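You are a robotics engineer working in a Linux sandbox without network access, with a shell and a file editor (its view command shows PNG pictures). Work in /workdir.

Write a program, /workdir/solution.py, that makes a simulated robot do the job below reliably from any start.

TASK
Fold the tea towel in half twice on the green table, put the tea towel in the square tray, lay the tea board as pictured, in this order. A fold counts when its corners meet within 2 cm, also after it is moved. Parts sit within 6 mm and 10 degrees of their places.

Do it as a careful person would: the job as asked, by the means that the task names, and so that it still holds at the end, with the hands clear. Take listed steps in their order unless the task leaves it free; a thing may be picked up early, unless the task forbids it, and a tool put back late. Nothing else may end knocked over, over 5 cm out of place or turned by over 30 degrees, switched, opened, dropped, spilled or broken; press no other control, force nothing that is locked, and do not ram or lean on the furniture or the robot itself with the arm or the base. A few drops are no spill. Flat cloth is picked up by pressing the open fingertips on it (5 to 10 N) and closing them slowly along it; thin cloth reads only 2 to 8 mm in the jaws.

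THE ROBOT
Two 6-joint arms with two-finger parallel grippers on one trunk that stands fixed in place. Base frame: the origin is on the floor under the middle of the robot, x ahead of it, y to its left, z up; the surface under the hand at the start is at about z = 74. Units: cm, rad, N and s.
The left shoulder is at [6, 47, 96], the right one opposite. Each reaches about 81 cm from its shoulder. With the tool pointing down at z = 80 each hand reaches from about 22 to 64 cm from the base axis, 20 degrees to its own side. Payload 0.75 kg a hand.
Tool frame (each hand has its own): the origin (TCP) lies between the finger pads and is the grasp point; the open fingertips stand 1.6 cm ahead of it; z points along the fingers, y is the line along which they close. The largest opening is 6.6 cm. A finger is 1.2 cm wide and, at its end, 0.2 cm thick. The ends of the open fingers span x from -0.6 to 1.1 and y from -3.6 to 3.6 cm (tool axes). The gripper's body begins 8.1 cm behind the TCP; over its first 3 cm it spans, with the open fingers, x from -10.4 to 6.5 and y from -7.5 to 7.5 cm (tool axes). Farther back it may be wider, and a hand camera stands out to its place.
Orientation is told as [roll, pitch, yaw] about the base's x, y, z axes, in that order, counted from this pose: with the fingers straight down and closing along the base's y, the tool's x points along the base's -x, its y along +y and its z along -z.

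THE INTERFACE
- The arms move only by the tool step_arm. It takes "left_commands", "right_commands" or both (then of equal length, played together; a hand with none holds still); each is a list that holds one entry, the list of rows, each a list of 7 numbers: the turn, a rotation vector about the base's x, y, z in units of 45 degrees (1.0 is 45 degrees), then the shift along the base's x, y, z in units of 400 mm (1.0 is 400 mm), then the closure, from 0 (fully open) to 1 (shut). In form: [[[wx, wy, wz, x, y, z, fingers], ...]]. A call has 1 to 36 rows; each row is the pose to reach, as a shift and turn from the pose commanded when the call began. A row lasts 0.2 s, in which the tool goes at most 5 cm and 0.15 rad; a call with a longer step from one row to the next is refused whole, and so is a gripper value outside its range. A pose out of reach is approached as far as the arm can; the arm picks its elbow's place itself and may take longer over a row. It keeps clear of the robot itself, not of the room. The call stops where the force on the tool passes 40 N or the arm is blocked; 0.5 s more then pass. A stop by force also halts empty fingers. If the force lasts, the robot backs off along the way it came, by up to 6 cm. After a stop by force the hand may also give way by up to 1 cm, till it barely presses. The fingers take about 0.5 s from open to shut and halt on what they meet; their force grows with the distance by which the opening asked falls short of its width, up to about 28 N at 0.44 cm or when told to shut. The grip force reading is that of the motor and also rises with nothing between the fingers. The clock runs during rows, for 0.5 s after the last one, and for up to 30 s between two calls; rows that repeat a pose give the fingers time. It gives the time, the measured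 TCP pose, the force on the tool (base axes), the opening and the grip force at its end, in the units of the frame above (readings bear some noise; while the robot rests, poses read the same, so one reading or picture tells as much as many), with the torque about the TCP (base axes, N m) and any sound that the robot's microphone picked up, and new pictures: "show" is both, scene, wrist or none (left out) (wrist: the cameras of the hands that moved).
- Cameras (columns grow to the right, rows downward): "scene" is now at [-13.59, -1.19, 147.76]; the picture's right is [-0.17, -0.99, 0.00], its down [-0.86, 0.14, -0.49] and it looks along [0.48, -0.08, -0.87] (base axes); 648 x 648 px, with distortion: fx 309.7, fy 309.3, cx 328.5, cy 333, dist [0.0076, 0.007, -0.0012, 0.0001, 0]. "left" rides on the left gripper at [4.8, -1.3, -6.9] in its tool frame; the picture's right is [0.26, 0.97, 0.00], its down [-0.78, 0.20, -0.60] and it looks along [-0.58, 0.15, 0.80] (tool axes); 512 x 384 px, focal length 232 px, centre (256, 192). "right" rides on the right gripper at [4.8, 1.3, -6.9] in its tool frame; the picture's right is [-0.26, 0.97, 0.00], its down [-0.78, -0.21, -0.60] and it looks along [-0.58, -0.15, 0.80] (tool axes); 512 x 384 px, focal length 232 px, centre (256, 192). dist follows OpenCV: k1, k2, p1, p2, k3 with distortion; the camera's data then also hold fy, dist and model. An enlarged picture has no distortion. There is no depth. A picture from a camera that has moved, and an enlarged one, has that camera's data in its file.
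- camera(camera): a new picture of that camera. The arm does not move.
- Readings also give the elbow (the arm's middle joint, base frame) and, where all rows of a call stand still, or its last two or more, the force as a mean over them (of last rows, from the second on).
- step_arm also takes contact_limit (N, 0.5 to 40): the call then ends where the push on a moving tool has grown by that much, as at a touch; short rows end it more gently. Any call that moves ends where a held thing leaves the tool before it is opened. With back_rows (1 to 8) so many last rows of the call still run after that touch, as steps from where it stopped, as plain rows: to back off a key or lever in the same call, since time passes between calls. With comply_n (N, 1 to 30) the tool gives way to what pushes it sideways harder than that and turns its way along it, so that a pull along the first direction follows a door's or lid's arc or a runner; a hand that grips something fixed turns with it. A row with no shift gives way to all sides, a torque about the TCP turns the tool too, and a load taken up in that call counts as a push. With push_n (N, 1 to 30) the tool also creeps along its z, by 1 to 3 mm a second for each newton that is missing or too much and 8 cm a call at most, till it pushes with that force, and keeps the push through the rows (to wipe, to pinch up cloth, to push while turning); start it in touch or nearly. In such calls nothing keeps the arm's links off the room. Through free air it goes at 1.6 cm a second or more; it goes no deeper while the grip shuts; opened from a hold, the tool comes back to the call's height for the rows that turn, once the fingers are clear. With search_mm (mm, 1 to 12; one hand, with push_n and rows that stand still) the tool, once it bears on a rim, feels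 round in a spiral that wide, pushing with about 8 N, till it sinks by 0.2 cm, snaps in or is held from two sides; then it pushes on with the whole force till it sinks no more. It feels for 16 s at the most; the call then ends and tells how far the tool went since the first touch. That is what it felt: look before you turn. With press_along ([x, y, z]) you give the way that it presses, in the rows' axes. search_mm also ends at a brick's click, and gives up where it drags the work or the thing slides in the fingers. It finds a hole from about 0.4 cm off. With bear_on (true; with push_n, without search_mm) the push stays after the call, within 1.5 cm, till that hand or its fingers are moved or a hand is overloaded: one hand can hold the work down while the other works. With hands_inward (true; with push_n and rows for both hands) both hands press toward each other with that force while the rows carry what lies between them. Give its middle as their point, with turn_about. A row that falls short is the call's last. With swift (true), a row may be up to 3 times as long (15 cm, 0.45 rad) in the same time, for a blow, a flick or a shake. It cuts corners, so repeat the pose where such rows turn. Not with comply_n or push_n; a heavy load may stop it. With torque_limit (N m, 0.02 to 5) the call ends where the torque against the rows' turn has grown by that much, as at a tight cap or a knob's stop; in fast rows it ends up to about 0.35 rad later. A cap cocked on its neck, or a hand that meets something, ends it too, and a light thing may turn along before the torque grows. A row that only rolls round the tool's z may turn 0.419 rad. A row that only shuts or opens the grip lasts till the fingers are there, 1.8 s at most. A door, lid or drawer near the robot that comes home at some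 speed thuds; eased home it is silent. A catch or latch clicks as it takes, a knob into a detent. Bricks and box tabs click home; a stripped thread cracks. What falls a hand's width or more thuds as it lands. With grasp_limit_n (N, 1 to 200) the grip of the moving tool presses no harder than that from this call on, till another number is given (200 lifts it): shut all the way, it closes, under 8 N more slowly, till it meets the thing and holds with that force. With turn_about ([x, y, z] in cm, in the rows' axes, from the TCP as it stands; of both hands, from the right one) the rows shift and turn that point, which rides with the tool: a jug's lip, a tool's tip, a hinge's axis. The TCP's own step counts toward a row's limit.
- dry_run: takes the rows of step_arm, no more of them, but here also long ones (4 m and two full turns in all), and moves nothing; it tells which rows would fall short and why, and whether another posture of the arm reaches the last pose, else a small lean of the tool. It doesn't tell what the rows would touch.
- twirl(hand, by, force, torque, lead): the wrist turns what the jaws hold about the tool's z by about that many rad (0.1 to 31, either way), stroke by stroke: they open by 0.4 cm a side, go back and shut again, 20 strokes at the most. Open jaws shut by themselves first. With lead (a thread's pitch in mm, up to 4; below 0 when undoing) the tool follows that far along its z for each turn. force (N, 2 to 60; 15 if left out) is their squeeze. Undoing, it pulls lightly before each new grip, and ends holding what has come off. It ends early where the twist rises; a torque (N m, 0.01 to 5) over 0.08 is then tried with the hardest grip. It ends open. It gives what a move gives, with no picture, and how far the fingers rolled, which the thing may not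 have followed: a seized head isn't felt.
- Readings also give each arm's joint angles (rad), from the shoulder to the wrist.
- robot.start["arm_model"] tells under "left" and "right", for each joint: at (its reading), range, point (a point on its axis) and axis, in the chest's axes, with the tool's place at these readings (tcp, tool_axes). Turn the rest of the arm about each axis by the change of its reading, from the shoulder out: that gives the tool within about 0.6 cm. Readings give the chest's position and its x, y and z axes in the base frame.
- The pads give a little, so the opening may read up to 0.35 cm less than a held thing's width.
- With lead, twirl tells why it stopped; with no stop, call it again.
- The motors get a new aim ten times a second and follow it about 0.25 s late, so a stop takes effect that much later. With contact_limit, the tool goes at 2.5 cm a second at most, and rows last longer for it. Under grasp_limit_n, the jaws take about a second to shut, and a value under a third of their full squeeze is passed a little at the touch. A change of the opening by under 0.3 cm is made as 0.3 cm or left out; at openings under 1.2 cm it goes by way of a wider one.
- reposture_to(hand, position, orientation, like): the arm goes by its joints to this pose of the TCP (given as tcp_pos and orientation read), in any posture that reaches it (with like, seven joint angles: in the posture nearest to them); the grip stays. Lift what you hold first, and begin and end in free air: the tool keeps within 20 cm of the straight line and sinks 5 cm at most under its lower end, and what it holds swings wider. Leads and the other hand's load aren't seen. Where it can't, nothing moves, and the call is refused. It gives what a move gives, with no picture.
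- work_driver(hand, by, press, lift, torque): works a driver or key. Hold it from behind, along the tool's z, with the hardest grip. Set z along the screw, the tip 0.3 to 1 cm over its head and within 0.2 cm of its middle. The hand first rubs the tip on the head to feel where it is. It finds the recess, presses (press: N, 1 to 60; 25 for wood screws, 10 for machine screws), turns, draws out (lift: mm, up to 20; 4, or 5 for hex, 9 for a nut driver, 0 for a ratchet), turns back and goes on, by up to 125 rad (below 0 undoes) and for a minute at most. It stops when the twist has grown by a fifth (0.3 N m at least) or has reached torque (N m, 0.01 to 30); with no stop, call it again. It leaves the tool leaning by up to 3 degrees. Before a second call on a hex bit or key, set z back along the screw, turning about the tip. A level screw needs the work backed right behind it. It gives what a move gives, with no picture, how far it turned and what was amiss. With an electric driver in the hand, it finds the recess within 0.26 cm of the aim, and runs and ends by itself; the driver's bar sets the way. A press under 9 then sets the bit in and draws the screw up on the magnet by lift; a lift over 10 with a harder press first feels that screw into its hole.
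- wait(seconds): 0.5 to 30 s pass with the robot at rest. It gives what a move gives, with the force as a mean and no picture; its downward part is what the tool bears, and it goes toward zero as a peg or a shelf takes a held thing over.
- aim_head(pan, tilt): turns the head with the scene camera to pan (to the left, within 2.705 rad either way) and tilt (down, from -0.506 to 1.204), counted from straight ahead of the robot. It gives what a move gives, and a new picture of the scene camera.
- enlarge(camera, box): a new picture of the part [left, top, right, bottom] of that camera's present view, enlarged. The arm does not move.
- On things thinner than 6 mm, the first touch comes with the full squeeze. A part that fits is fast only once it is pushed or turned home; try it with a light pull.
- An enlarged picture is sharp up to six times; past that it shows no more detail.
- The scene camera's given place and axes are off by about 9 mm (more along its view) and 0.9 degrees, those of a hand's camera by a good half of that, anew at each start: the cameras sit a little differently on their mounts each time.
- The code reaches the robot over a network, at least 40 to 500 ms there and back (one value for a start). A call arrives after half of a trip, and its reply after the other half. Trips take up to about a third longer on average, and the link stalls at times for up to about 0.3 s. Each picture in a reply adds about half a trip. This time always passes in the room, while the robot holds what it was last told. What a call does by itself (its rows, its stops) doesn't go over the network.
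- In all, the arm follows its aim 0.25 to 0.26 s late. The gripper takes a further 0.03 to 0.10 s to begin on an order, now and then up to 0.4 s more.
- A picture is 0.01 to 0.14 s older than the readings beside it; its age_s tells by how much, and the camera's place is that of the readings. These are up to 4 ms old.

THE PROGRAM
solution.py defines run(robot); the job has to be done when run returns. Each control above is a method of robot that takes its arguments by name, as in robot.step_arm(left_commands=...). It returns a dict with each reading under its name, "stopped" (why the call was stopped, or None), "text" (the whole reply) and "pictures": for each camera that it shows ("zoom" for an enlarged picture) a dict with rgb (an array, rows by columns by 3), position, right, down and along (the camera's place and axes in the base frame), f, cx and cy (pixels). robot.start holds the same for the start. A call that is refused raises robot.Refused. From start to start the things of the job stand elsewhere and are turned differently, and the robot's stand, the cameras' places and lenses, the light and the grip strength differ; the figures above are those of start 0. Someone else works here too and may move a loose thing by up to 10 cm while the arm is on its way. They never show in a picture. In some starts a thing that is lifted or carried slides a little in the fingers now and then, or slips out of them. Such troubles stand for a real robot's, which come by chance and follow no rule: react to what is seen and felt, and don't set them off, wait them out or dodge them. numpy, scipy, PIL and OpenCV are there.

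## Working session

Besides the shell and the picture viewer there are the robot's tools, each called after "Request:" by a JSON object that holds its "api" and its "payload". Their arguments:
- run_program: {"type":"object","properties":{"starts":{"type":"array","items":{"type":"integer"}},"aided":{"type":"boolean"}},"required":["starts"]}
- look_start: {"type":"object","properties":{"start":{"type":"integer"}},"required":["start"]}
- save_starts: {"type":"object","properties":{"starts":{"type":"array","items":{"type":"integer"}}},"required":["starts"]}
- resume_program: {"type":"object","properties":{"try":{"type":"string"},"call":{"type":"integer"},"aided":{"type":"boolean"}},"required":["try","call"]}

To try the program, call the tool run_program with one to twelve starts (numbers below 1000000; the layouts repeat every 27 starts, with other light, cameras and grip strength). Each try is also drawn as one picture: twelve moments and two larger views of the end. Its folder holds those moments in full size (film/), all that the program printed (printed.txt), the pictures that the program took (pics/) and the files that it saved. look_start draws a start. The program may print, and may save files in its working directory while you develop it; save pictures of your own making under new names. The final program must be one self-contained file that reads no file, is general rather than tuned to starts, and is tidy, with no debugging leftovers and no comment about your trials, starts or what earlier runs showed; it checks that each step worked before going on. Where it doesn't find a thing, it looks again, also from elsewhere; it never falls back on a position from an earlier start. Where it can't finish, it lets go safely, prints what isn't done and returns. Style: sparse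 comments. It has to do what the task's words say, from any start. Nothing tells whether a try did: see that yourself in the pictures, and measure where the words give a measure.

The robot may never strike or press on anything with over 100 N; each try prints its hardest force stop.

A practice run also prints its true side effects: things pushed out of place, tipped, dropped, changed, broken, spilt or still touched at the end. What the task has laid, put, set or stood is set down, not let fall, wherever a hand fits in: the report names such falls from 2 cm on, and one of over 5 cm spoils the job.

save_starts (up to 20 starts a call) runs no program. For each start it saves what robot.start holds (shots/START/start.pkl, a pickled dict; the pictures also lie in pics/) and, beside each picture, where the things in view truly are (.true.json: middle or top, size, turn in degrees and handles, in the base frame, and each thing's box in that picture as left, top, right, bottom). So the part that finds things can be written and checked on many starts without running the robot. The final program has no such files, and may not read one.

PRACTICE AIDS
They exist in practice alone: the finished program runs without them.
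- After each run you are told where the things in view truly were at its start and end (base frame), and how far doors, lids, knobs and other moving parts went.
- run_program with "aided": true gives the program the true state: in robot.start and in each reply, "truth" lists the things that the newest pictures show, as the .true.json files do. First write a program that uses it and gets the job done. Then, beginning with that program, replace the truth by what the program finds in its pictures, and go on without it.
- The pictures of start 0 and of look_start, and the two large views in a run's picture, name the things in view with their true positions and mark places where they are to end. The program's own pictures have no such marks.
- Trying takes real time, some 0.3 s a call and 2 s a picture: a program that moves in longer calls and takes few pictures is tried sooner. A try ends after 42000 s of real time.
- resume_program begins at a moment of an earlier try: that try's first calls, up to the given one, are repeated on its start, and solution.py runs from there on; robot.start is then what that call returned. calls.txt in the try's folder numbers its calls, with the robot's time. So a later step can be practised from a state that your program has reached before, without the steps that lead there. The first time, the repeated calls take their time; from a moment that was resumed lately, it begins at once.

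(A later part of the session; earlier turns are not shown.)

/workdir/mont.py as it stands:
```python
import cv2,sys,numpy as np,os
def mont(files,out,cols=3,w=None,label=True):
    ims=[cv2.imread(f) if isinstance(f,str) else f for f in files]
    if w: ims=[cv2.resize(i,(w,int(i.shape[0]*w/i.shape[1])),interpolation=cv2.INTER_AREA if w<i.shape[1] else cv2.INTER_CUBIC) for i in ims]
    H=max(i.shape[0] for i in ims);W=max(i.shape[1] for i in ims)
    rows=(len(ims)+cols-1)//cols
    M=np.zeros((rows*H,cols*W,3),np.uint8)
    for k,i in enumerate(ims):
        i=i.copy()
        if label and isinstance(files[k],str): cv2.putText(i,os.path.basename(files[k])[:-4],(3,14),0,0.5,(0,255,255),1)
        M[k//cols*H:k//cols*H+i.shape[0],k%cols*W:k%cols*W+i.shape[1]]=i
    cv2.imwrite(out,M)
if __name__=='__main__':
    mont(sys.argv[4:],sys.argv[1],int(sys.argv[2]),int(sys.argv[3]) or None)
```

View /workdir/pics/a.png

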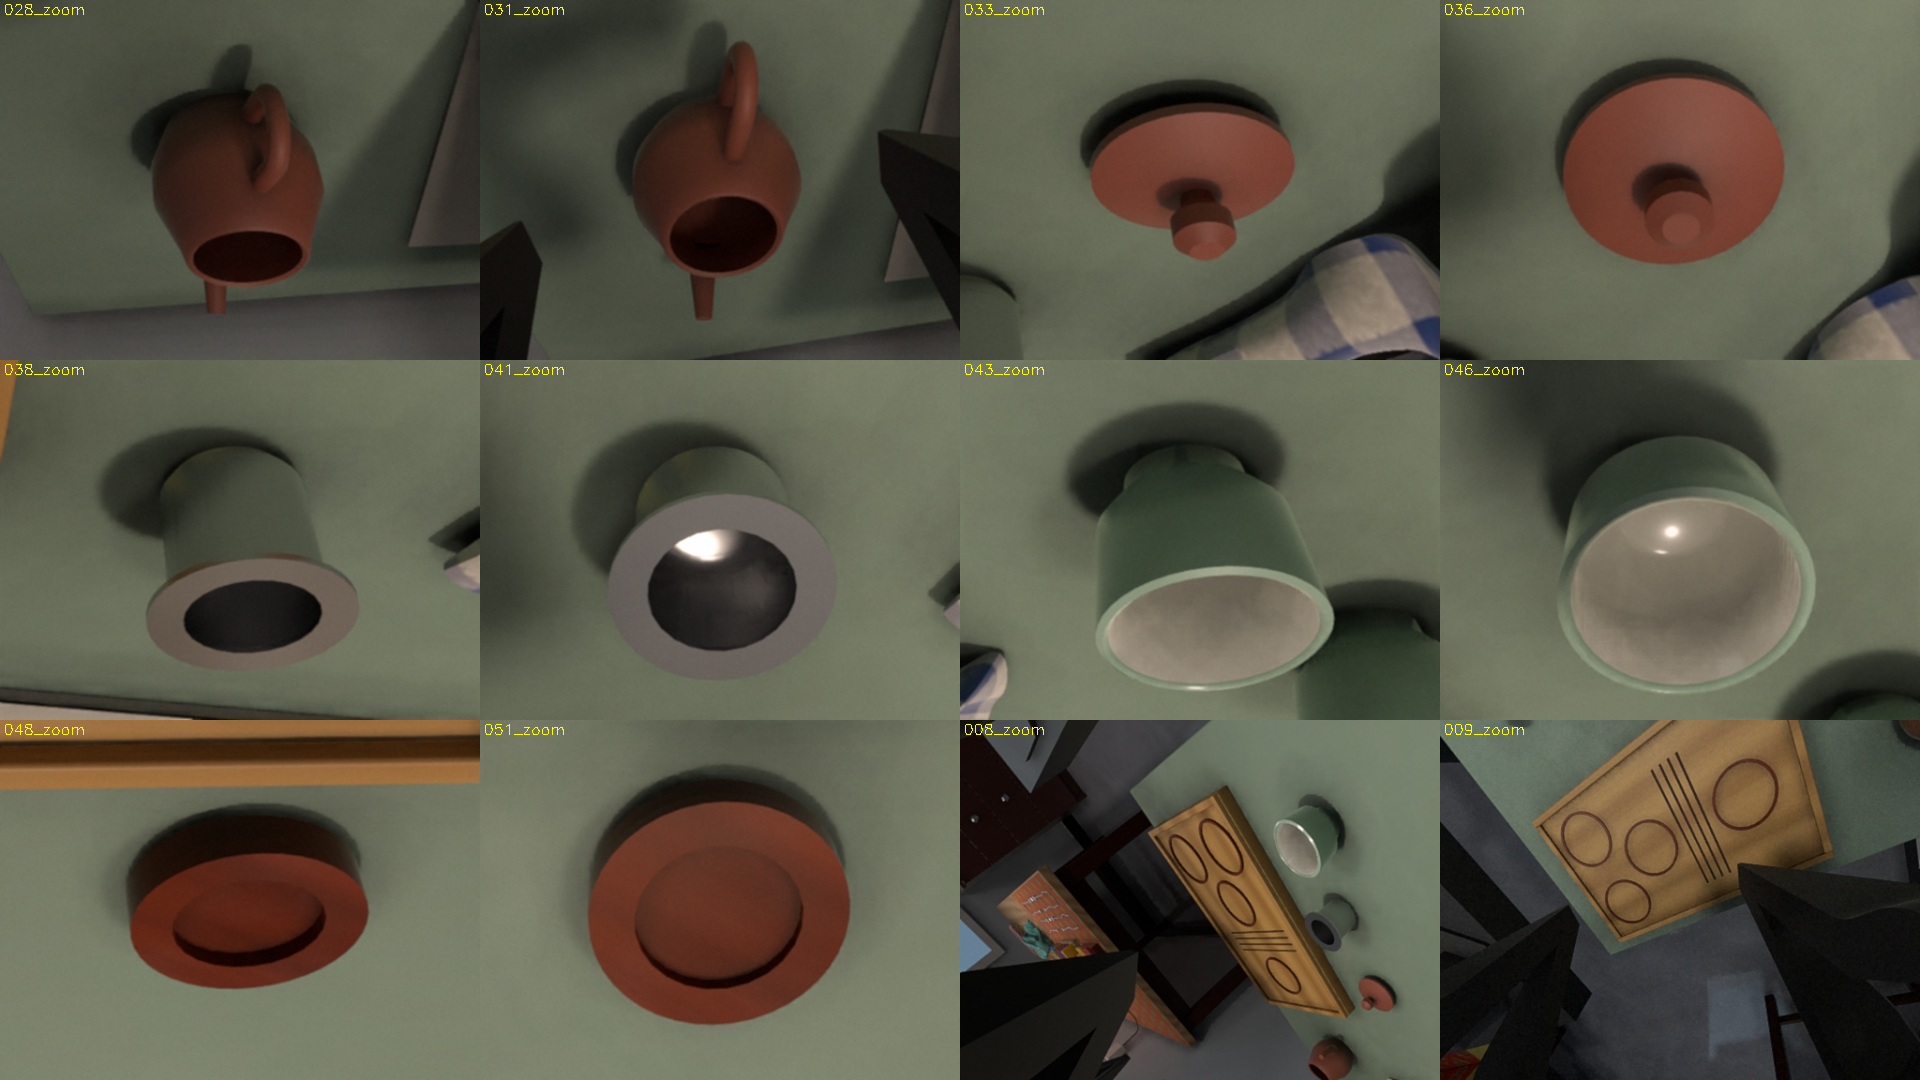

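```bash
cd /workdir && ls && ls runs && cat build.sh && cat src/a_core.py
```

```text
L.py
build.sh
calfit.py
calmod.py
calmod2.py
calplan.py
calrep.py
data
exp
kin.py
kinfit.py
mont.py
obs.pkl
pics
runs
shots
show_truth.py
sight.pkl
solution.py
src
start0
vis.py
002_start1
004_start0
005_start1
006_start0
007_start2
007_start3
007_start6
007_start9
008_start1
008_start10
008_start11
008_start12
008_start13
008_start15
008_start17
008_start19
008_start20
008_start22
008_start4
008_start7
009_start16
009_start25
#!/bin/bash
# build.sh            -> final; build.sh exp/eN.py -> with dev hooks
cd /workdir
if [ -z "$1" ]; then cat src/*.py > solution.py; else cat src/*.py exp/dev.py "$@" > solution.py; fi
python3 -c "import ast;ast.parse(open('solution.py').read())"
"""Fold the tea towel twice, put it in the tray, then lay the tea board. Units: cm, rad, N."""
import cv2
import numpy as np
from scipy import ndimage
from scipy.optimize import least_squares
from scipy.spatial.transform import Rotation

TABLE = 74.0
HANDS = ("left", "right")
SHOULDER = {"left": np.array([6.0, 47.0, 96.0]), "right": np.array([6.0, -47.0, 96.0])}
UPPER_ARM, FOREARM, HAND_LENGTH = 30.585, 30.0, 20.0
TIP = 1.6
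JAW = 6.6
UP = np.array([0.0, 0.0, 1.0])
FINGERS_DOWN = np.diag([-1.0, 1.0, -1.0])
FLANGE = np.array([[0.0, 0.0, 1.0], [0.0, 1.0, 0.0], [-1.0, 0.0, 0.0]])
PARK = {"left": np.array([30.0, 45.0, 104.0]), "right": np.array([26.0, -52.0, 104.0])}


class Trouble(Exception):
    """A step did not work out."""


# ---------------------------------------------------------------- geometry

def norm(v):
    return np.linalg.norm(v, axis=-1)


def unit(v):
    return v / np.maximum(norm(v), 1e-9)[..., None]


def wrap(angle):
    return (angle + np.pi) % (2 * np.pi) - np.pi


def heading(angle):
    return np.stack([np.cos(angle), np.sin(angle)], -1)


def angle_of(v):
    return np.arctan2(v[..., 1], v[..., 0])


def at(xy, z):
    xy = np.asarray(xy, float)[..., :2]
    return np.concatenate([xy, np.broadcast_to(z, xy.shape[:-1])[..., None]], -1)


def turn(vector):
    return cv2.Rodrigues(np.array(vector, float))[0]


def turn_vector(matrix):
    return Rotation.from_matrix(matrix).as_rotvec()


def rx(a):
    return turn([a, 0, 0])


def ry(a):
    return turn([0, a, 0])


def rz(a):
    return turn([0, 0, a])


def tool(yaw, lean=0.0, toward=0.0):
    """Tool axes: turned by yaw about the vertical, then the fingers leant toward a heading."""
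    return turn([lean * np.sin(toward), -lean * np.cos(toward), 0]) @ rz(yaw) @ FINGERS_DOWN


def bearing(hand, point):
    return angle_of(np.asarray(point)[:2] - SHOULDER[hand][:2])


def lean_and_yaw(hand, position, axes):
    """Split tool axes into a lean vector and a yaw on the branch that the wrist can roll to."""
    side = np.cross(-UP, axes[:, 2])
    lean = unit(side) * np.arctan2(norm(side), -axes[2, 2])
    yaw = angle_of((turn(-lean) @ axes @ FINGERS_DOWN)[:, 0])
    waist = bearing(hand, position - HAND_LENGTH * axes[:, 2])
    return np.append(lean[:2], waist + wrap(yaw - waist))


def forward(hand, q):
    waist = rz(q[0])
    forearm = waist @ ry(q[1] + q[2] - np.pi / 2)
    wrist = SHOULDER[hand] + UPPER_ARM * (waist @ ry(q[1]))[:, 2] + FOREARM * forearm[:, 0]
    axes = forearm @ rx(q[3]) @ ry(q[4]) @ rx(q[5]) @ FLANGE
    return wrist + HAND_LENGTH * axes[:, 2], axes


def inverse(hand, position, axes):
    wrist = position - HAND_LENGTH * axes[:, 2] - SHOULDER[hand]
    waist = angle_of(wrist)
    cosine = (wrist @ wrist - UPPER_ARM ** 2 - FOREARM ** 2) / (2 * UPPER_ARM * FOREARM)
    elbow = np.arccos(np.clip(cosine, -1, 1))
    shoulder = (np.arctan2(norm(wrist[:2]), wrist[2])
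                - np.arctan2(FOREARM * np.sin(elbow), UPPER_ARM + FOREARM * np.cos(elbow)))
    m = (rz(waist) @ ry(shoulder + elbow - np.pi / 2)).T @ axes @ FLANGE.T
    return np.array([waist, shoulder, elbow, np.arctan2(m[1, 0], -m[2, 0]),
                     np.arccos(np.clip(m[0, 0], -1, 1)), np.arctan2(m[0, 1], m[0, 2])])


# An arm's errors: six encoder offsets, turn and shift of its camera, shift and tilt of its base, the shoulder's sag.
ARM_SPREAD = np.r_[0.012, 0.008, 0.008, 0.04, 0.03, 0.05, [0.007] * 3, [0.4] * 3, 0.45, 0.25, 0.12, 0.003, 0.003, 0.001]
ARM_USUAL = np.r_[np.zeros(17), 0.0015]


def joint_errors(q, errors):
    moment = np.sin(q[1]) + 0.7 * np.sin(q[1] + q[2]) + 0.2 * np.sin(q[1] + q[2] + q[4])
    return errors[:6] + [0, errors[17] * moment, 0, 0, 0, 0]


def true_pose(hand, position, axes, errors):
    q = inverse(hand, position, axes)
    position, axes = forward(hand, q + joint_errors(q, errors))
    tilt = turn([errors[15], errors[16], 0])
    return SHOULDER[hand] + errors[12:15] + tilt @ (position - SHOULDER[hand]), tilt @ axes


def nominal_pose(hand, position, axes, errors):
    tilt = turn([errors[15], errors[16], 0]).T
    q = inverse(hand, SHOULDER[hand] + tilt @ (position - SHOULDER[hand] - errors[12:15]), tilt @ axes)
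    return forward(hand, q - joint_errors(q, errors))


def lean_to_reach(hand, point, stretch=58.0):
    """The least outward lean that brings the TCP to a point."""
    toward = bearing(hand, point)
    for lean in np.arange(0, 1.3, 0.02):
        if norm(point - HAND_LENGTH * tool(0, lean, toward)[:, 2] - SHOULDER[hand]) < stretch:
            break
    return lean


def reaching(hand, point, yaw):
    return tool(yaw, lean_to_reach(hand, point), bearing(hand, point))


# ---------------------------------------------------------------- pictures

class View:
    """A picture with its pinhole camera; axes holds right, down and along as columns."""

    def __init__(self, rgb, f, centre, position, axes):
        self.rgb, self.f, self.centre = rgb, f, np.asarray(centre, float)
        self.position, self.axes = position, axes

    @classmethod
    def of(cls, picture):
        u, _, v = np.linalg.svd(np.stack([picture[k] for k in ("right", "down", "along")], 1))
        return cls(picture["rgb"], picture["f"], [picture["cx"] - 0.5, picture["cy"] - 0.5],
                   np.array(picture["position"], float), u @ v)

    def placed(self, position, axes):
        return View(self.rgb, self.f, self.centre, position, axes)

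    def project(self, points):
        local = (points - self.position) @ self.axes
        return self.centre + self.f * local[..., :2] / np.maximum(local[..., 2:], 0.1)

    def ray(self, pixels):
        return at((np.asarray(pixels) - self.centre) / self.f, 1.0) @ self.axes.T

    def on_plane(self, pixels, z):
        rays = self.ray(pixels)
        return self.position + rays * ((z - self.position[2]) / np.minimum(rays[..., 2:], -1e-3))

    def pixels_per_cm(self, points):
        return self.f / np.maximum((points - self.position) @ self.axes[:, 2], 0.1)

    def inside(self, pixels, margin=1):
        return np.all((pixels >= margin) & (pixels < np.array(self.rgb.shape[1::-1]) - 1 - margin), -1)


def sample(image, pixels):
    pixels = np.asarray(pixels, np.float32)
    return cv2.remap(image, pixels[..., 0], pixels[..., 1], cv2.INTER_LINEAR)


class Grid:
    """A patch of a level plane as an array: rows along x, columns along y."""

    def __init__(self, low, high, step):
        self.low, self.step = np.asarray(low, float), step
        axes = [np.arange(a, b, step) for a, b in zip(low, high)]
        self.xy = np.stack(np.meshgrid(*axes, indexing="ij"), -1)
        self.shape = self.xy.shape[:2]

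    def rectify(self, view, image, z):
        return sample(image, view.project(at(self.xy, z)))

    def read(self, image, xy):
        index = (np.asarray(xy)[..., :2] - self.low) / self.step
        flat = ndimage.map_coordinates(image, index.reshape(-1, 2).T, order=1)
        return flat.reshape(index.shape[:-1])

    def peak(self, image):
        return self.xy[np.unravel_index(np.argmax(image), self.shape)]

    def ring_mean(self, image, inner, outer):
        n = int(outer / self.step) + 1
        radius = np.hypot(*np.mgrid[-n:n + 1, -n:n + 1]) * self.step
        kernel = ((radius >= inner) & (radius <= outer)).astype(np.float32)
        return cv2.filter2D(image.astype(np.float32), -1, kernel / kernel.sum(), borderType=cv2.BORDER_CONSTANT)


# ---------------------------------------------------------------- the robot

class Rig:
    """The robot in true coordinates: readings and commands pass through the calibration."""

    def __init__(self, robot):
        self.robot, self.reading = robot, robot.start
        self.errors = {hand: ARM_USUAL for hand in HANDS}
        self.head_errors = np.zeros(6)
        self.closure = {hand: 0.0 for hand in HANDS}
        self.lens = {name: View.of(picture) for name, picture in robot.start["pictures"].items()}
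        self.mount = {}
        for hand in HANDS:
            position, axes = self.read_pose(hand)
            self.mount[hand] = (axes.T @ (self.lens[hand].position - position), axes.T @ self.lens[hand].axes)

    def read_pose(self, hand):
        axes = Rotation.from_euler("xyz", self.reading[hand + "_orientation"]).as_matrix() @ FINGERS_DOWN
        return np.array(self.reading[hand + "_tcp_pos"]), axes

    def pose(self, hand):
        return true_pose(hand, *self.read_pose(hand), self.errors[hand])

    def position(self, hand):
        return self.pose(hand)[0]

    def axes(self, hand):
        return self.pose(hand)[1]

    def opening(self, hand):
        return self.reading[hand + "_opening"]

    def true_camera(self, camera, view, errors=None):
        """Where a camera really is, given the place that came with its picture."""
        if camera == "scene":
            errors = self.head_errors if errors is None else errors
            return view.position + errors[3:], turn(errors[:3]) @ view.axes
        errors = self.errors[camera] if errors is None else errors
        offset, turned = self.mount[camera]
        axes = view.axes @ turned.T
        position, axes = true_pose(camera, view.position - axes @ offset, axes, errors)
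        return position + axes @ (offset + errors[9:12]), axes @ turned @ turn(errors[6:9])

    def calibrated(self, camera, view):
        return view.placed(*self.true_camera(camera, view))

    def camera_now(self, camera):
        lens = self.lens[camera]
        if camera != "scene":
            position, axes = self.read_pose(camera)
            lens = lens.placed(position + axes @ self.mount[camera][0], axes @ self.mount[camera][1])
        return self.calibrated(camera, lens)

    def aim_head(self, pan, tilt):
        self.reading = self.robot.aim_head(pan=pan, tilt=tilt)
        self.lens["scene"] = View.of(self.reading["pictures"]["scene"])

    def raw_look(self, camera, points, margin=0.0):
        """A picture enlarged on some points, with a margin in cm round them."""
        lens = self.camera_now(camera)
        size = np.array(lens.rgb.shape[1::-1])
        points = np.reshape(points, (-1, 3))
        pixels, pad = lens.project(points), margin * lens.pixels_per_cm(points)[:, None]
        low, high = (pixels - pad).min(0), (pixels + pad).max(0)
        box = size * np.clip(np.max((high - low) / size), 1 / 6, 1)
        if box[0] > 0.9 * size[0] and camera != "scene":
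            return View.of(self.robot.camera(camera=camera)["pictures"][camera])
        corner = np.clip((low + high - box) / 2, 0, size - box)
        reply = self.robot.enlarge(camera=camera, box=[int(v) for v in (*corner, *(corner + box))])
        return View.of(reply["pictures"]["zoom"])

    def look(self, camera, points, margin=0.0):
        return self.calibrated(camera, self.raw_look(camera, points, margin))

    def raw_panorama(self):
        """The whole work area as one sharp picture of the scene camera."""
        tiles = [self.raw_look("scene", at([[22, y + 19], [22, y - 19], [86, y]], TABLE), 2) for y in (-44, -6, 32)]
        f = max(tile.f for tile in tiles)
        lows = [-tile.centre * f / tile.f for tile in tiles]
        highs = [low + np.array(tile.rgb.shape[1::-1]) * f / tile.f for low, tile in zip(lows, tiles)]
        origin = np.min(lows, 0)
        size = tuple((np.max(highs, 0) - origin).astype(int).tolist())
        canvas = np.zeros((size[1], size[0], 3), np.uint8)
        for tile, low in zip(tiles, lows):
            affine = np.c_[np.eye(2) * f / tile.f, low - origin]
            covered = cv2.warpAffine(np.full(tile.rgb.shape[:2], 255, np.uint8), affine, size) == 255
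            canvas[covered] = cv2.warpAffine(tile.rgb, affine, size)[covered]
        return View(canvas, f, -origin, tiles[0].position, tiles[0].axes)

    def play(self, tracks, **options):
        """Run rows of true (position, axes, closure) for one or both hands; tells why it stopped."""
        start = {hand: self.read_pose(hand) for hand in tracks}
        tracks = {hand: [(*nominal_pose(hand, p, axes, self.errors[hand]), closure) for p, axes, closure in rows]
                  for hand, rows in tracks.items()}
        for first in range(0, len(next(iter(tracks.values()))), 36):
            commands = {}
            for hand, rows in tracks.items():
                rows, (position, axes) = rows[first:first + 36], start[hand]
                commands[hand + "_commands"] = [[
                    [*(turn_vector(a @ axes.T) / (np.pi / 4)).tolist(), *((p - position) / 40).tolist(),
                     float(np.clip(closure, 0, 1))] for p, a, closure in rows]]
                start[hand], self.closure[hand] = rows[-1][:2], rows[-1][2]
            self.reading = self.robot.step_arm(**commands, **options)
            if self.reading["stopped"]:
                return self.reading["stopped"]
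        return None

    def move(self, goals, speed=4.2, spin=0.125, rows=1, **options):
        """Go through waypoints (position, axes, opening) in straight lines; None keeps a value."""
        state = {}
        for hand in goals:
            position, axes = self.pose(hand)
            state[hand] = np.r_[position, lean_and_yaw(hand, position, axes), self.closure[hand]]
        tracks = {hand: [] for hand in goals}
        for waypoints in zip(*goals.values()):
            ends = {}
            for hand, (position, axes, opening) in zip(goals, waypoints):
                end = ends[hand] = state[hand].copy()
                if position is not None:
                    end[:3] = position
                if axes is not None:
                    end[3:6] = lean_and_yaw(hand, end[:3], axes)
                if opening is not None:
                    end[6] = 1 - opening / JAW
            count = int(np.ceil(max(rows, *(max(norm((ends[h] - state[h])[:3]) / speed,
                                                norm((ends[h] - state[h])[3:6]) / spin) for h in goals))))
            for hand in goals:
                for s in np.linspace(state[hand], ends[hand], count + 1)[1:]:
                    tracks[hand].append((s[:3], turn([s[3], s[4], 0]) @ tool(s[5]), s[6]))
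            state = ends
        return self.play(tracks, **options)

    def go(self, hand, position=None, axes=None, opening=None, **options):
        return self.move({hand: [(position, axes, opening)]}, **options)

    def park(self, hands=HANDS):
        goals = {}
        for hand in hands:
            position = self.position(hand)
            raised = at(position, max(position[2], 92))
            goals[hand] = [(raised, None, None), (PARK[hand], tool(bearing(hand, PARK[hand])), JAW)]
        self.move(goals)
```

```bash
cd /workdir && cat src/b_board.py && cat exp/dev.py && cat L.py && cat calrep.py && cat exp/e4.py && nproc && free -g
```

```text
# ---------------------------------------------------------------- the tea board, also the calibration target

BOARD_SIZE = np.array([20.0, 30.0])
DECK = TABLE + 1.6
POT_RING = np.array([0.0, 8.8])
STAND_RINGS = np.array([[0.0, -3.0], [4.8, -10.0], [-4.8, -10.0]])


def board_marks():
    """Points and tangents along the board's four rings and four slots, in its own frame."""
    angles = np.linspace(0, 2 * np.pi, 48, endpoint=False)
    points, tangents = [], []
    for centre, radius in [(POT_RING, 3.138)] + [(ring, 3.235) for ring in STAND_RINGS]:
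        points.append(at(centre + radius * heading(angles), DECK + 0.13))
        tangents.append(at(heading(angles + np.pi / 2), 0.0))
    for k in range(4):
        points.append(at(np.c_[np.linspace(-6.3, 6.3, 10), np.full(10, 1.4 + k)], DECK + 0.01))
        tangents.append(np.tile([1.0, 0.0, 0.0], (10, 1)))
    return np.vstack(points), np.vstack(tangents)


MARKS, MARK_TANGENTS = board_marks()
ON_RING = np.arange(len(MARKS)) < 4 * 48


def on_board(board, points):
    """From the frame of a thing at (x, y, yaw) to the base frame."""
    points = np.asarray(points, float)
    n = points.shape[-1]
    return points @ rz(board[2])[:n, :n].T + at(board, 0.0)[:n]


def probe_marks(view, board, reach):
    """Find the dark line nearest to each mark: its pixel, its normal, and whether it shows."""
    rgb = view.rgb.astype(np.float32)
    green = cv2.GaussianBlur(rgb[..., 1], (0, 0), 0.6) + 4
    level = np.log(green)
    wood = ((rgb[..., 0] > 1.2 * rgb[..., 2]) & (rgb[..., 1] > 18) & (rgb[..., 1] > 0.53 * rgb[..., 0]))
    wood = wood.astype(np.float32)
    points = on_board(board, MARKS)
    pixels = view.project(points)
    normals = unit(view.project(on_board(board, MARKS + 0.01 * MARK_TANGENTS)) - pixels)[:, ::-1] * [1, -1]
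    scale = view.pixels_per_cm(points)[:, None]
    steps, width = np.linspace(-reach, reach, 81) * scale, 0.3 * scale + 1

    def across(image, offsets):
        return sample(image, pixels[:, None] + offsets[..., None] * normals[:, None])

    ridge = (np.minimum(across(level, steps - width), across(level, steps + width))
             - sum(across(level, steps + k * width / 3) for k in (-1, 0, 1)) / 3)
    ridge *= np.minimum(across(wood, steps - width), across(wood, steps + width))
    found = np.take_along_axis(steps, ridge.argmax(1)[:, None], 1)
    for _ in range(2):
        offsets = found + np.linspace(-1, 1, 21) * width
        profile = across(green, offsets) + 1e-3
        ground = profile[:, :1] + (profile[:, -1:] - profile[:, :1]) * np.linspace(0, 1, 21)
        dark = np.clip(0.9 - profile / ground, 1e-9, None)
        found = (dark * offsets).sum(1, keepdims=True) / dark.sum(1, keepdims=True)
    return pixels + found * normals, normals, (ridge.max(1) > 0.22) & view.inside(pixels, 4)


def ring_votes(view, grid):
    rgb = grid.rectify(view, view.rgb, DECK + 0.13).astype(np.float32) + 4
    rgb = cv2.GaussianBlur(rgb, (0, 0), 0.7)
    redness = np.log(rgb[..., 0] / rgb[..., 1]) - 0.5 * np.log(rgb[..., 1])
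    size = int(1.1 / grid.step) | 1
    thin = cv2.morphologyEx(redness, cv2.MORPH_TOPHAT, np.ones((size, size), np.uint8))
    thin = np.minimum(thin, 0.6) * (rgb[..., 0] > 1.3 * rgb[..., 1])
    return grid.ring_mean(thin, 2.85, 3.5) - grid.ring_mean(thin, 1.0, 2.4)


def search_board(view, grid, yaws):
    """The (x, y, yaw) at which the four rings show best."""
    votes = ring_votes(view, grid)
    best, board = -1.0, None
    for yaw in yaws:
        shifts = on_board([0, 0, yaw], np.vstack([POT_RING, STAND_RINGS])) / grid.step
        total = sum(cv2.warpAffine(votes, np.c_[np.eye(2), -shift[::-1]], grid.shape[::-1]) for shift in shifts)
        if total.max() > best:
            best, board = total.max(), np.append(grid.peak(total), yaw)
    return board


def fit_marks(view, board, moved, size):
    """Fit the parameters of moved(x) -> (view, board) to the marks; gives them and their covariance."""
    x = np.zeros(size)
    for reach in (1.0, 0.7, 0.5, 0.4, 0.3, 0.25):
        pixels, normals, seen = probe_marks(*moved(x), reach)
        seen &= ON_RING | (reach < 0.45)
        if seen.sum() < 30:
            return None

        def misfit(x):
            view, board = moved(x)
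            return ((view.project(on_board(board, MARKS[seen])) - pixels[seen]) * normals[seen]).sum(1)

        scale = np.median(view.pixels_per_cm(on_board(board, MARKS)))
        fit = least_squares(misfit, x, loss="soft_l1" if reach > 0.45 else "cauchy", f_scale=0.2 * reach * scale)
        x = fit.x
    if np.sum(np.abs(fit.fun) < 0.07 * scale) < 70:
        return None
    return x, np.linalg.inv(fit.jac.T @ fit.jac + 1e-6 * np.eye(size)) * (0.05 * scale) ** 2


def camera_on_board(view, board):
    """Pose of a camera in the board's frame, from the marks alone, with its covariance."""
    grid = Grid(board[:2] - 30, board[:2] + 30, 0.15)
    seen = search_board(view, grid, board[2] + np.radians(np.arange(-12, 13, 2)))
    position, axes = rz(-seen[2]) @ (view.position - at(seen, 0.0)), rz(-seen[2]) @ view.axes
    centre, origin = at([0, 0], DECK), np.zeros(3)

    def moved(x):
        return view.placed(centre + turn(x[:3]) @ (position - centre) + x[3:], turn(x[:3]) @ axes), origin

    fit = fit_marks(moved(np.zeros(6))[0], origin, moved, 6)
    if fit is None:
        return None
    found = moved(fit[0])[0]
    lever = np.eye(6)
    lever[3:, :3] = np.cross(np.eye(3), found.position - centre).T
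    return found.position, found.axes, lever @ fit[1] @ lever.T


def adjust(rig, sightings, board):
    """Solve for the errors of both arms and all cameras, and for the board's place."""
    spread = np.r_[ARM_SPREAD, ARM_SPREAD, [0.015] * 3, [1.0] * 3, 5.0, 5.0, 0.3]
    usual = np.r_[ARM_USUAL, ARM_USUAL, np.zeros(9)]
    part = {"left": slice(0, 18), "right": slice(18, 36), "scene": slice(36, 42)}
    jitter = np.diag([0.001] * 3 + [0.03] * 3) ** 2
    weights = [np.linalg.cholesky(np.linalg.inv(cov + jitter)).T for _, _, (_, _, cov) in sightings]

    def misfit(x):
        place, out = board + x[42:], [(x - usual) / spread]
        for (camera, view, (position, axes, _)), weight in zip(sightings, weights):
            p, a = rig.true_camera(camera, view, x[part[camera]])
            back = rz(-place[2])
            out.append(weight @ np.r_[turn_vector(back @ a @ axes.T), back @ (p - at(place, 0.0)) - position])
        return np.concatenate(out)

    fit = least_squares(misfit, usual, x_scale=spread)
    rig.errors = {hand: fit.x[part[hand]] for hand in HANDS}
    rig.head_errors = fit.x[part["scene"]]
    return board + fit.x[42:], norm(fit.fun[45:].reshape(-1, 6))


def facing(position, target, off_axis, spin):
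    """Tool axes that show the hand camera a target at an angle from the fingers."""
    sight = unit(target - position - 7 * UP)
    return turn(sight * spin) @ rz(angle_of(sight)) @ ry(off_axis - np.arccos(-sight[2])) @ FINGERS_DOWN


# Per view: x, y (for the right hand from the board), z, the angle off the fingers, the roll about the line of sight.
CALIBRATION_VIEWS = [
    {"left": (30, 8, 100, 0.25, -0.6), "right": (6, 2, 100, 0.2, -1.0)},
    {"left": (50, 35, 99, 0.4, -1.1), "right": (-19, 6, 96, 0.6, -1.1)},
    {"left": (26, 39, 105, 0.4, 0.5), "right": (-19, 12, 93, 0.2, -0.3)},
    {"left": (51, 6, 102, 0.5, 0.9), "right": (-11, -11, 93, 0.2, 0.7)},
    {"left": (28, 6, 100, 0.6, 1.2), "right": (4, -13, 99, 0.2, 0.8)},
]
WORK_AREA = (18.0, -66.0), (88.0, 52.0)


def calibrate(rig, panorama):
    """Look at the board with all cameras from several postures; gives the board's place."""
    board = search_board(panorama, Grid(*WORK_AREA, 0.2), np.radians(np.arange(0, 360, 3)))
    sighting = camera_on_board(panorama, board)
    if sighting is None:
        raise Trouble("the tea board is not in sight")
    sightings = [("scene", panorama, sighting)]
    for views in CALIBRATION_VIEWS:
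        goals = {}
        for hand, (x, y, z, off_axis, spin) in views.items():
            position = at(np.array([x, y]) + (board[:2] if hand == "right" else 0), z)
            goals[hand] = [(position, facing(position, at(board, DECK), off_axis, spin), JAW)]
        rig.move(goals)
        for hand in HANDS:
            known = any(camera == hand for camera, _, _ in sightings)
            view = rig.raw_look(hand, on_board(board, MARKS), 4 if known else 12)
            sighting = camera_on_board(rig.calibrated(hand, view), board)
            if sighting is not None:
                sightings.append((hand, view, sighting))
        board, misfits = adjust(rig, sightings, board)
    while misfits.max() > 8 and len(sightings) > 9:
        sightings.pop(1 + int(np.argmax(misfits[1:])))
        board, misfits = adjust(rig, sightings, board)
    if misfits.max() > 8 or any(sum(camera == hand for camera, _, _ in sightings) < 4 for hand in HANDS):
        raise Trouble("the views of the tea board do not agree")
    return board


import pickle, time, sys
np.set_printoptions(linewidth=200,suppress=True,precision=2)
_log=open('log.txt','w'); _t0=time.time()
def log(*a): print(*a,file=_log,flush=True)
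class Spy:
    def __init__(s,robot): s._r=robot; s.start=robot.start; s.Refused=robot.Refused; s.n=0; s.truth={}; s.t=0; s._note(robot.start)
    def _note(s,r):
        s.t=r.get('time_s',s.t)
        if r.get('truth'):
            s.things=r['truth']; s.truth.update({t['name']:t for t in r['truth']})
    def __getattr__(s,k):
        f=getattr(s._r,k)
        def g(**kw):
            r=f(**kw); s.n+=1; s._note(r)
            if r.get('stopped'): log('   [call',s.n,'stopped]',r['stopped'][:90])
            return r
        return g
def say(rig,h,tag=''):
    l=rig.reading; p,R=rig.pose(h)
    log(f'#{rig.robot.n} t={rig.robot.t} rt={time.time()-_t0:.0f}',tag,h,p,lean_and_yaw(h,p,R),'F',l[h+'_ft_force'],'open',l[h+'_opening'],l[h+'_grip_force'])
_adj=adjust
def adjust(rig,s,b):
    b,m=_adj(rig,s,b); log('adjust',b,[c[0][0] for c in s],m); return b,m
def dump_cal(rig,board,**kw):
    pickle.dump(dict(errors=rig.errors,head=rig.head_errors,board=board,mount=rig.mount,lens=rig.lens['scene'].__dict__,**kw),open('calib.pkl','wb'))
import glob,json,pickle,os
exec(''.join(open(f).read() for f in sorted(glob.glob('/workdir/src/*.py'))))
np.set_printoptions(linewidth=200,suppress=True,precision=2)
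def load(f):
    p=json.load(open(f[:-4]+'.json')); p['rgb']=cv2.imread(f)[...,::-1].copy(); return View.of(p)
def save(f,rgb): cv2.imwrite(f,np.ascontiguousarray(rgb[...,::-1]))
def asview(d): return View(d['rgb'],d['f'],d['centre'],d['position'],d['axes'])
def rig_of(d):
    c=pickle.load(open(d+'/calib.pkl','rb')); r=Rig.__new__(Rig); r.errors=c['errors']; r.head_errors=c['head']; r.mount=c['mount']; return r,c
from L import *
D=sorted(glob.glob('runs/008_*'))
os.makedirs('data',exist_ok=True)
for d in D:
    rig,c=rig_of(d); pano=asview(c['pano']); T=[t for t in c['truth'] if t['name']=='bamboo tea board'][0]
    rig.errors={h:ARM_USUAL for h in HANDS}; rig.head_errors=np.zeros(6)
    board=search_board(pano, Grid(*WORK_AREA, 0.2), np.radians(np.arange(0, 360, 3)))
    fs=sorted(glob.glob(d+'/pics/*.png'))[-10:]
    S=[('scene',pano,camera_on_board(pano,board))]
    for k in (2,3,0,1,4,5,6,7,8,9):
        h=HANDS[k%2]; v=load(fs[k]); s=camera_on_board(rig.calibrated(h,v),board)
        if s is not None: S.append((h,v,s))
        if k%2: board,m=adjust(rig,S,board)
    print(d,len(S),m.max().round(1),board[:2]-T['centre'][:2],np.degrees(wrap(board[2]-np.radians(T['yaw']))).round(1),rig.errors['left'][12:15],rig.errors['right'][12:15])
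    c.update(errors=rig.errors,head=rig.head_errors,board=board); pickle.dump(c,open(d+'/calib.pkl','wb'))
def run(robot):
    robot=Spy(robot); rig=Rig(robot)
    rig.park(); rig.aim_head(-0.08,0.87); th=robot.things
    pano=rig.raw_panorama()
    board=calibrate(rig,pano)
    dump_cal(rig,board,pano=pano.__dict__,truth=th)
    rig.park(['left']); h='right'; shots=[]
    for n in ('small clay pot','clay lid','steel infuser','celadon cup','cup stand'):
        c=min((np.array(t['centre']) for t in th if t['name']==n),key=lambda c:norm(c-SHOULDER[h]))
        b=bearing(h,c); r=norm((c-SHOULDER[h])[:2])
        if r<45: b+=1.2
        for d,z in ((24,85),(9,90)):
            p=at(c[:2]-d*heading(b),z)
            rig.move({h:[(at(rig.position(h),max(90,z)),None,None),(p+[0,0,2],reaching(h,p,b),JAW),(p,None,None)]})
            shots.append((n,c,rig.look(h,c,7.5 if 'pot' in n else 4).__dict__))
    pickle.dump(shots,open('shots.pkl','wb'))
    for goal in (np.array([35,-40,86.]),np.array([56,-36,86.])):
        R=tool(0.3); rig.go(h,goal+[0,0,6],R)
        log('start',rig.position(h)-goal-[0,0,6])
        for dz in (3,1.5,.7,.3,0,0,0):
            rig.go(h,goal+[0,0,dz],R,rows=2); log('stage',dz,rig.position(h)-goal-[0,0,dz],np.degrees(turn_vector(rig.axes(h)@R.T)),robot.t)
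        for ax in range(3):
            for d in (.2,.2,.2,-.2,-.2,-.2,-.2,-.2,.5,.5,-.6):
                p=rig.position(h); rig.go(h,p+np.eye(3)[ax]*d); log('step',ax,d,rig.position(h)-p)
        p=rig.position(h); rig.reading=robot.wait(seconds=2); log('wait',rig.position(h)-p)
2
               total        used        free      shared  buff/cache   available
Mem:               3           0           3           0           0           3
Swap:              0           0           0
```

```bash
cd /workdir && ls runs/009_start16 runs/009_start16/pics && cat runs/009_start16/log.txt && python3 mont.py pics/a.png 4 400 $(ls runs/009_start16/pics/*.png | tail -12)
```

```text
runs/009_start16:
calls.txt
film
film.png
log.txt
pics
printed.txt
solution.py

runs/009_start16/pics:
000_left.json
000_left.png
000_right.json
000_right.png
000_scene.json
000_scene.png
002_scene.json
002_scene.png
003_zoom.json
003_zoom.png
004_zoom.json
004_zoom.png
005_zoom.json
005_zoom.png
008_zoom.json
008_zoom.png
009_zoom.json
009_zoom.png
012_zoom.json
012_zoom.png
013_zoom.json
013_zoom.png
015_zoom.json
015_zoom.png
016_zoom.json
016_zoom.png
019_zoom.json
019_zoom.png
020_zoom.json
020_zoom.png
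022_zoom.json
022_zoom.png
023_zoom.json
023_zoom.png
adjust [ 43.22 -43.12   4.71] ['s', 'r'] [0.23 0.11]
adjust [ 43.71 -43.19   4.71] ['s', 'r', 'r'] [0.26 0.36 0.3 ]
adjust [ 43.73 -43.33   4.71] ['s', 'r', 'r', 'r'] [0.28 0.59 0.7  0.35]
adjust [ 43.56 -43.58   4.71] ['s', 'r', 'r', 'r', 'l', 'r'] [0.3  0.35 0.72 0.24 0.3  0.43]
adjust [ 43.52 -43.61   4.71] ['s', 'r', 'r', 'r', 'l', 'r', 'l', 'r'] [0.29 0.4  0.84 0.08 0.24 0.7  0.18 0.76]
```

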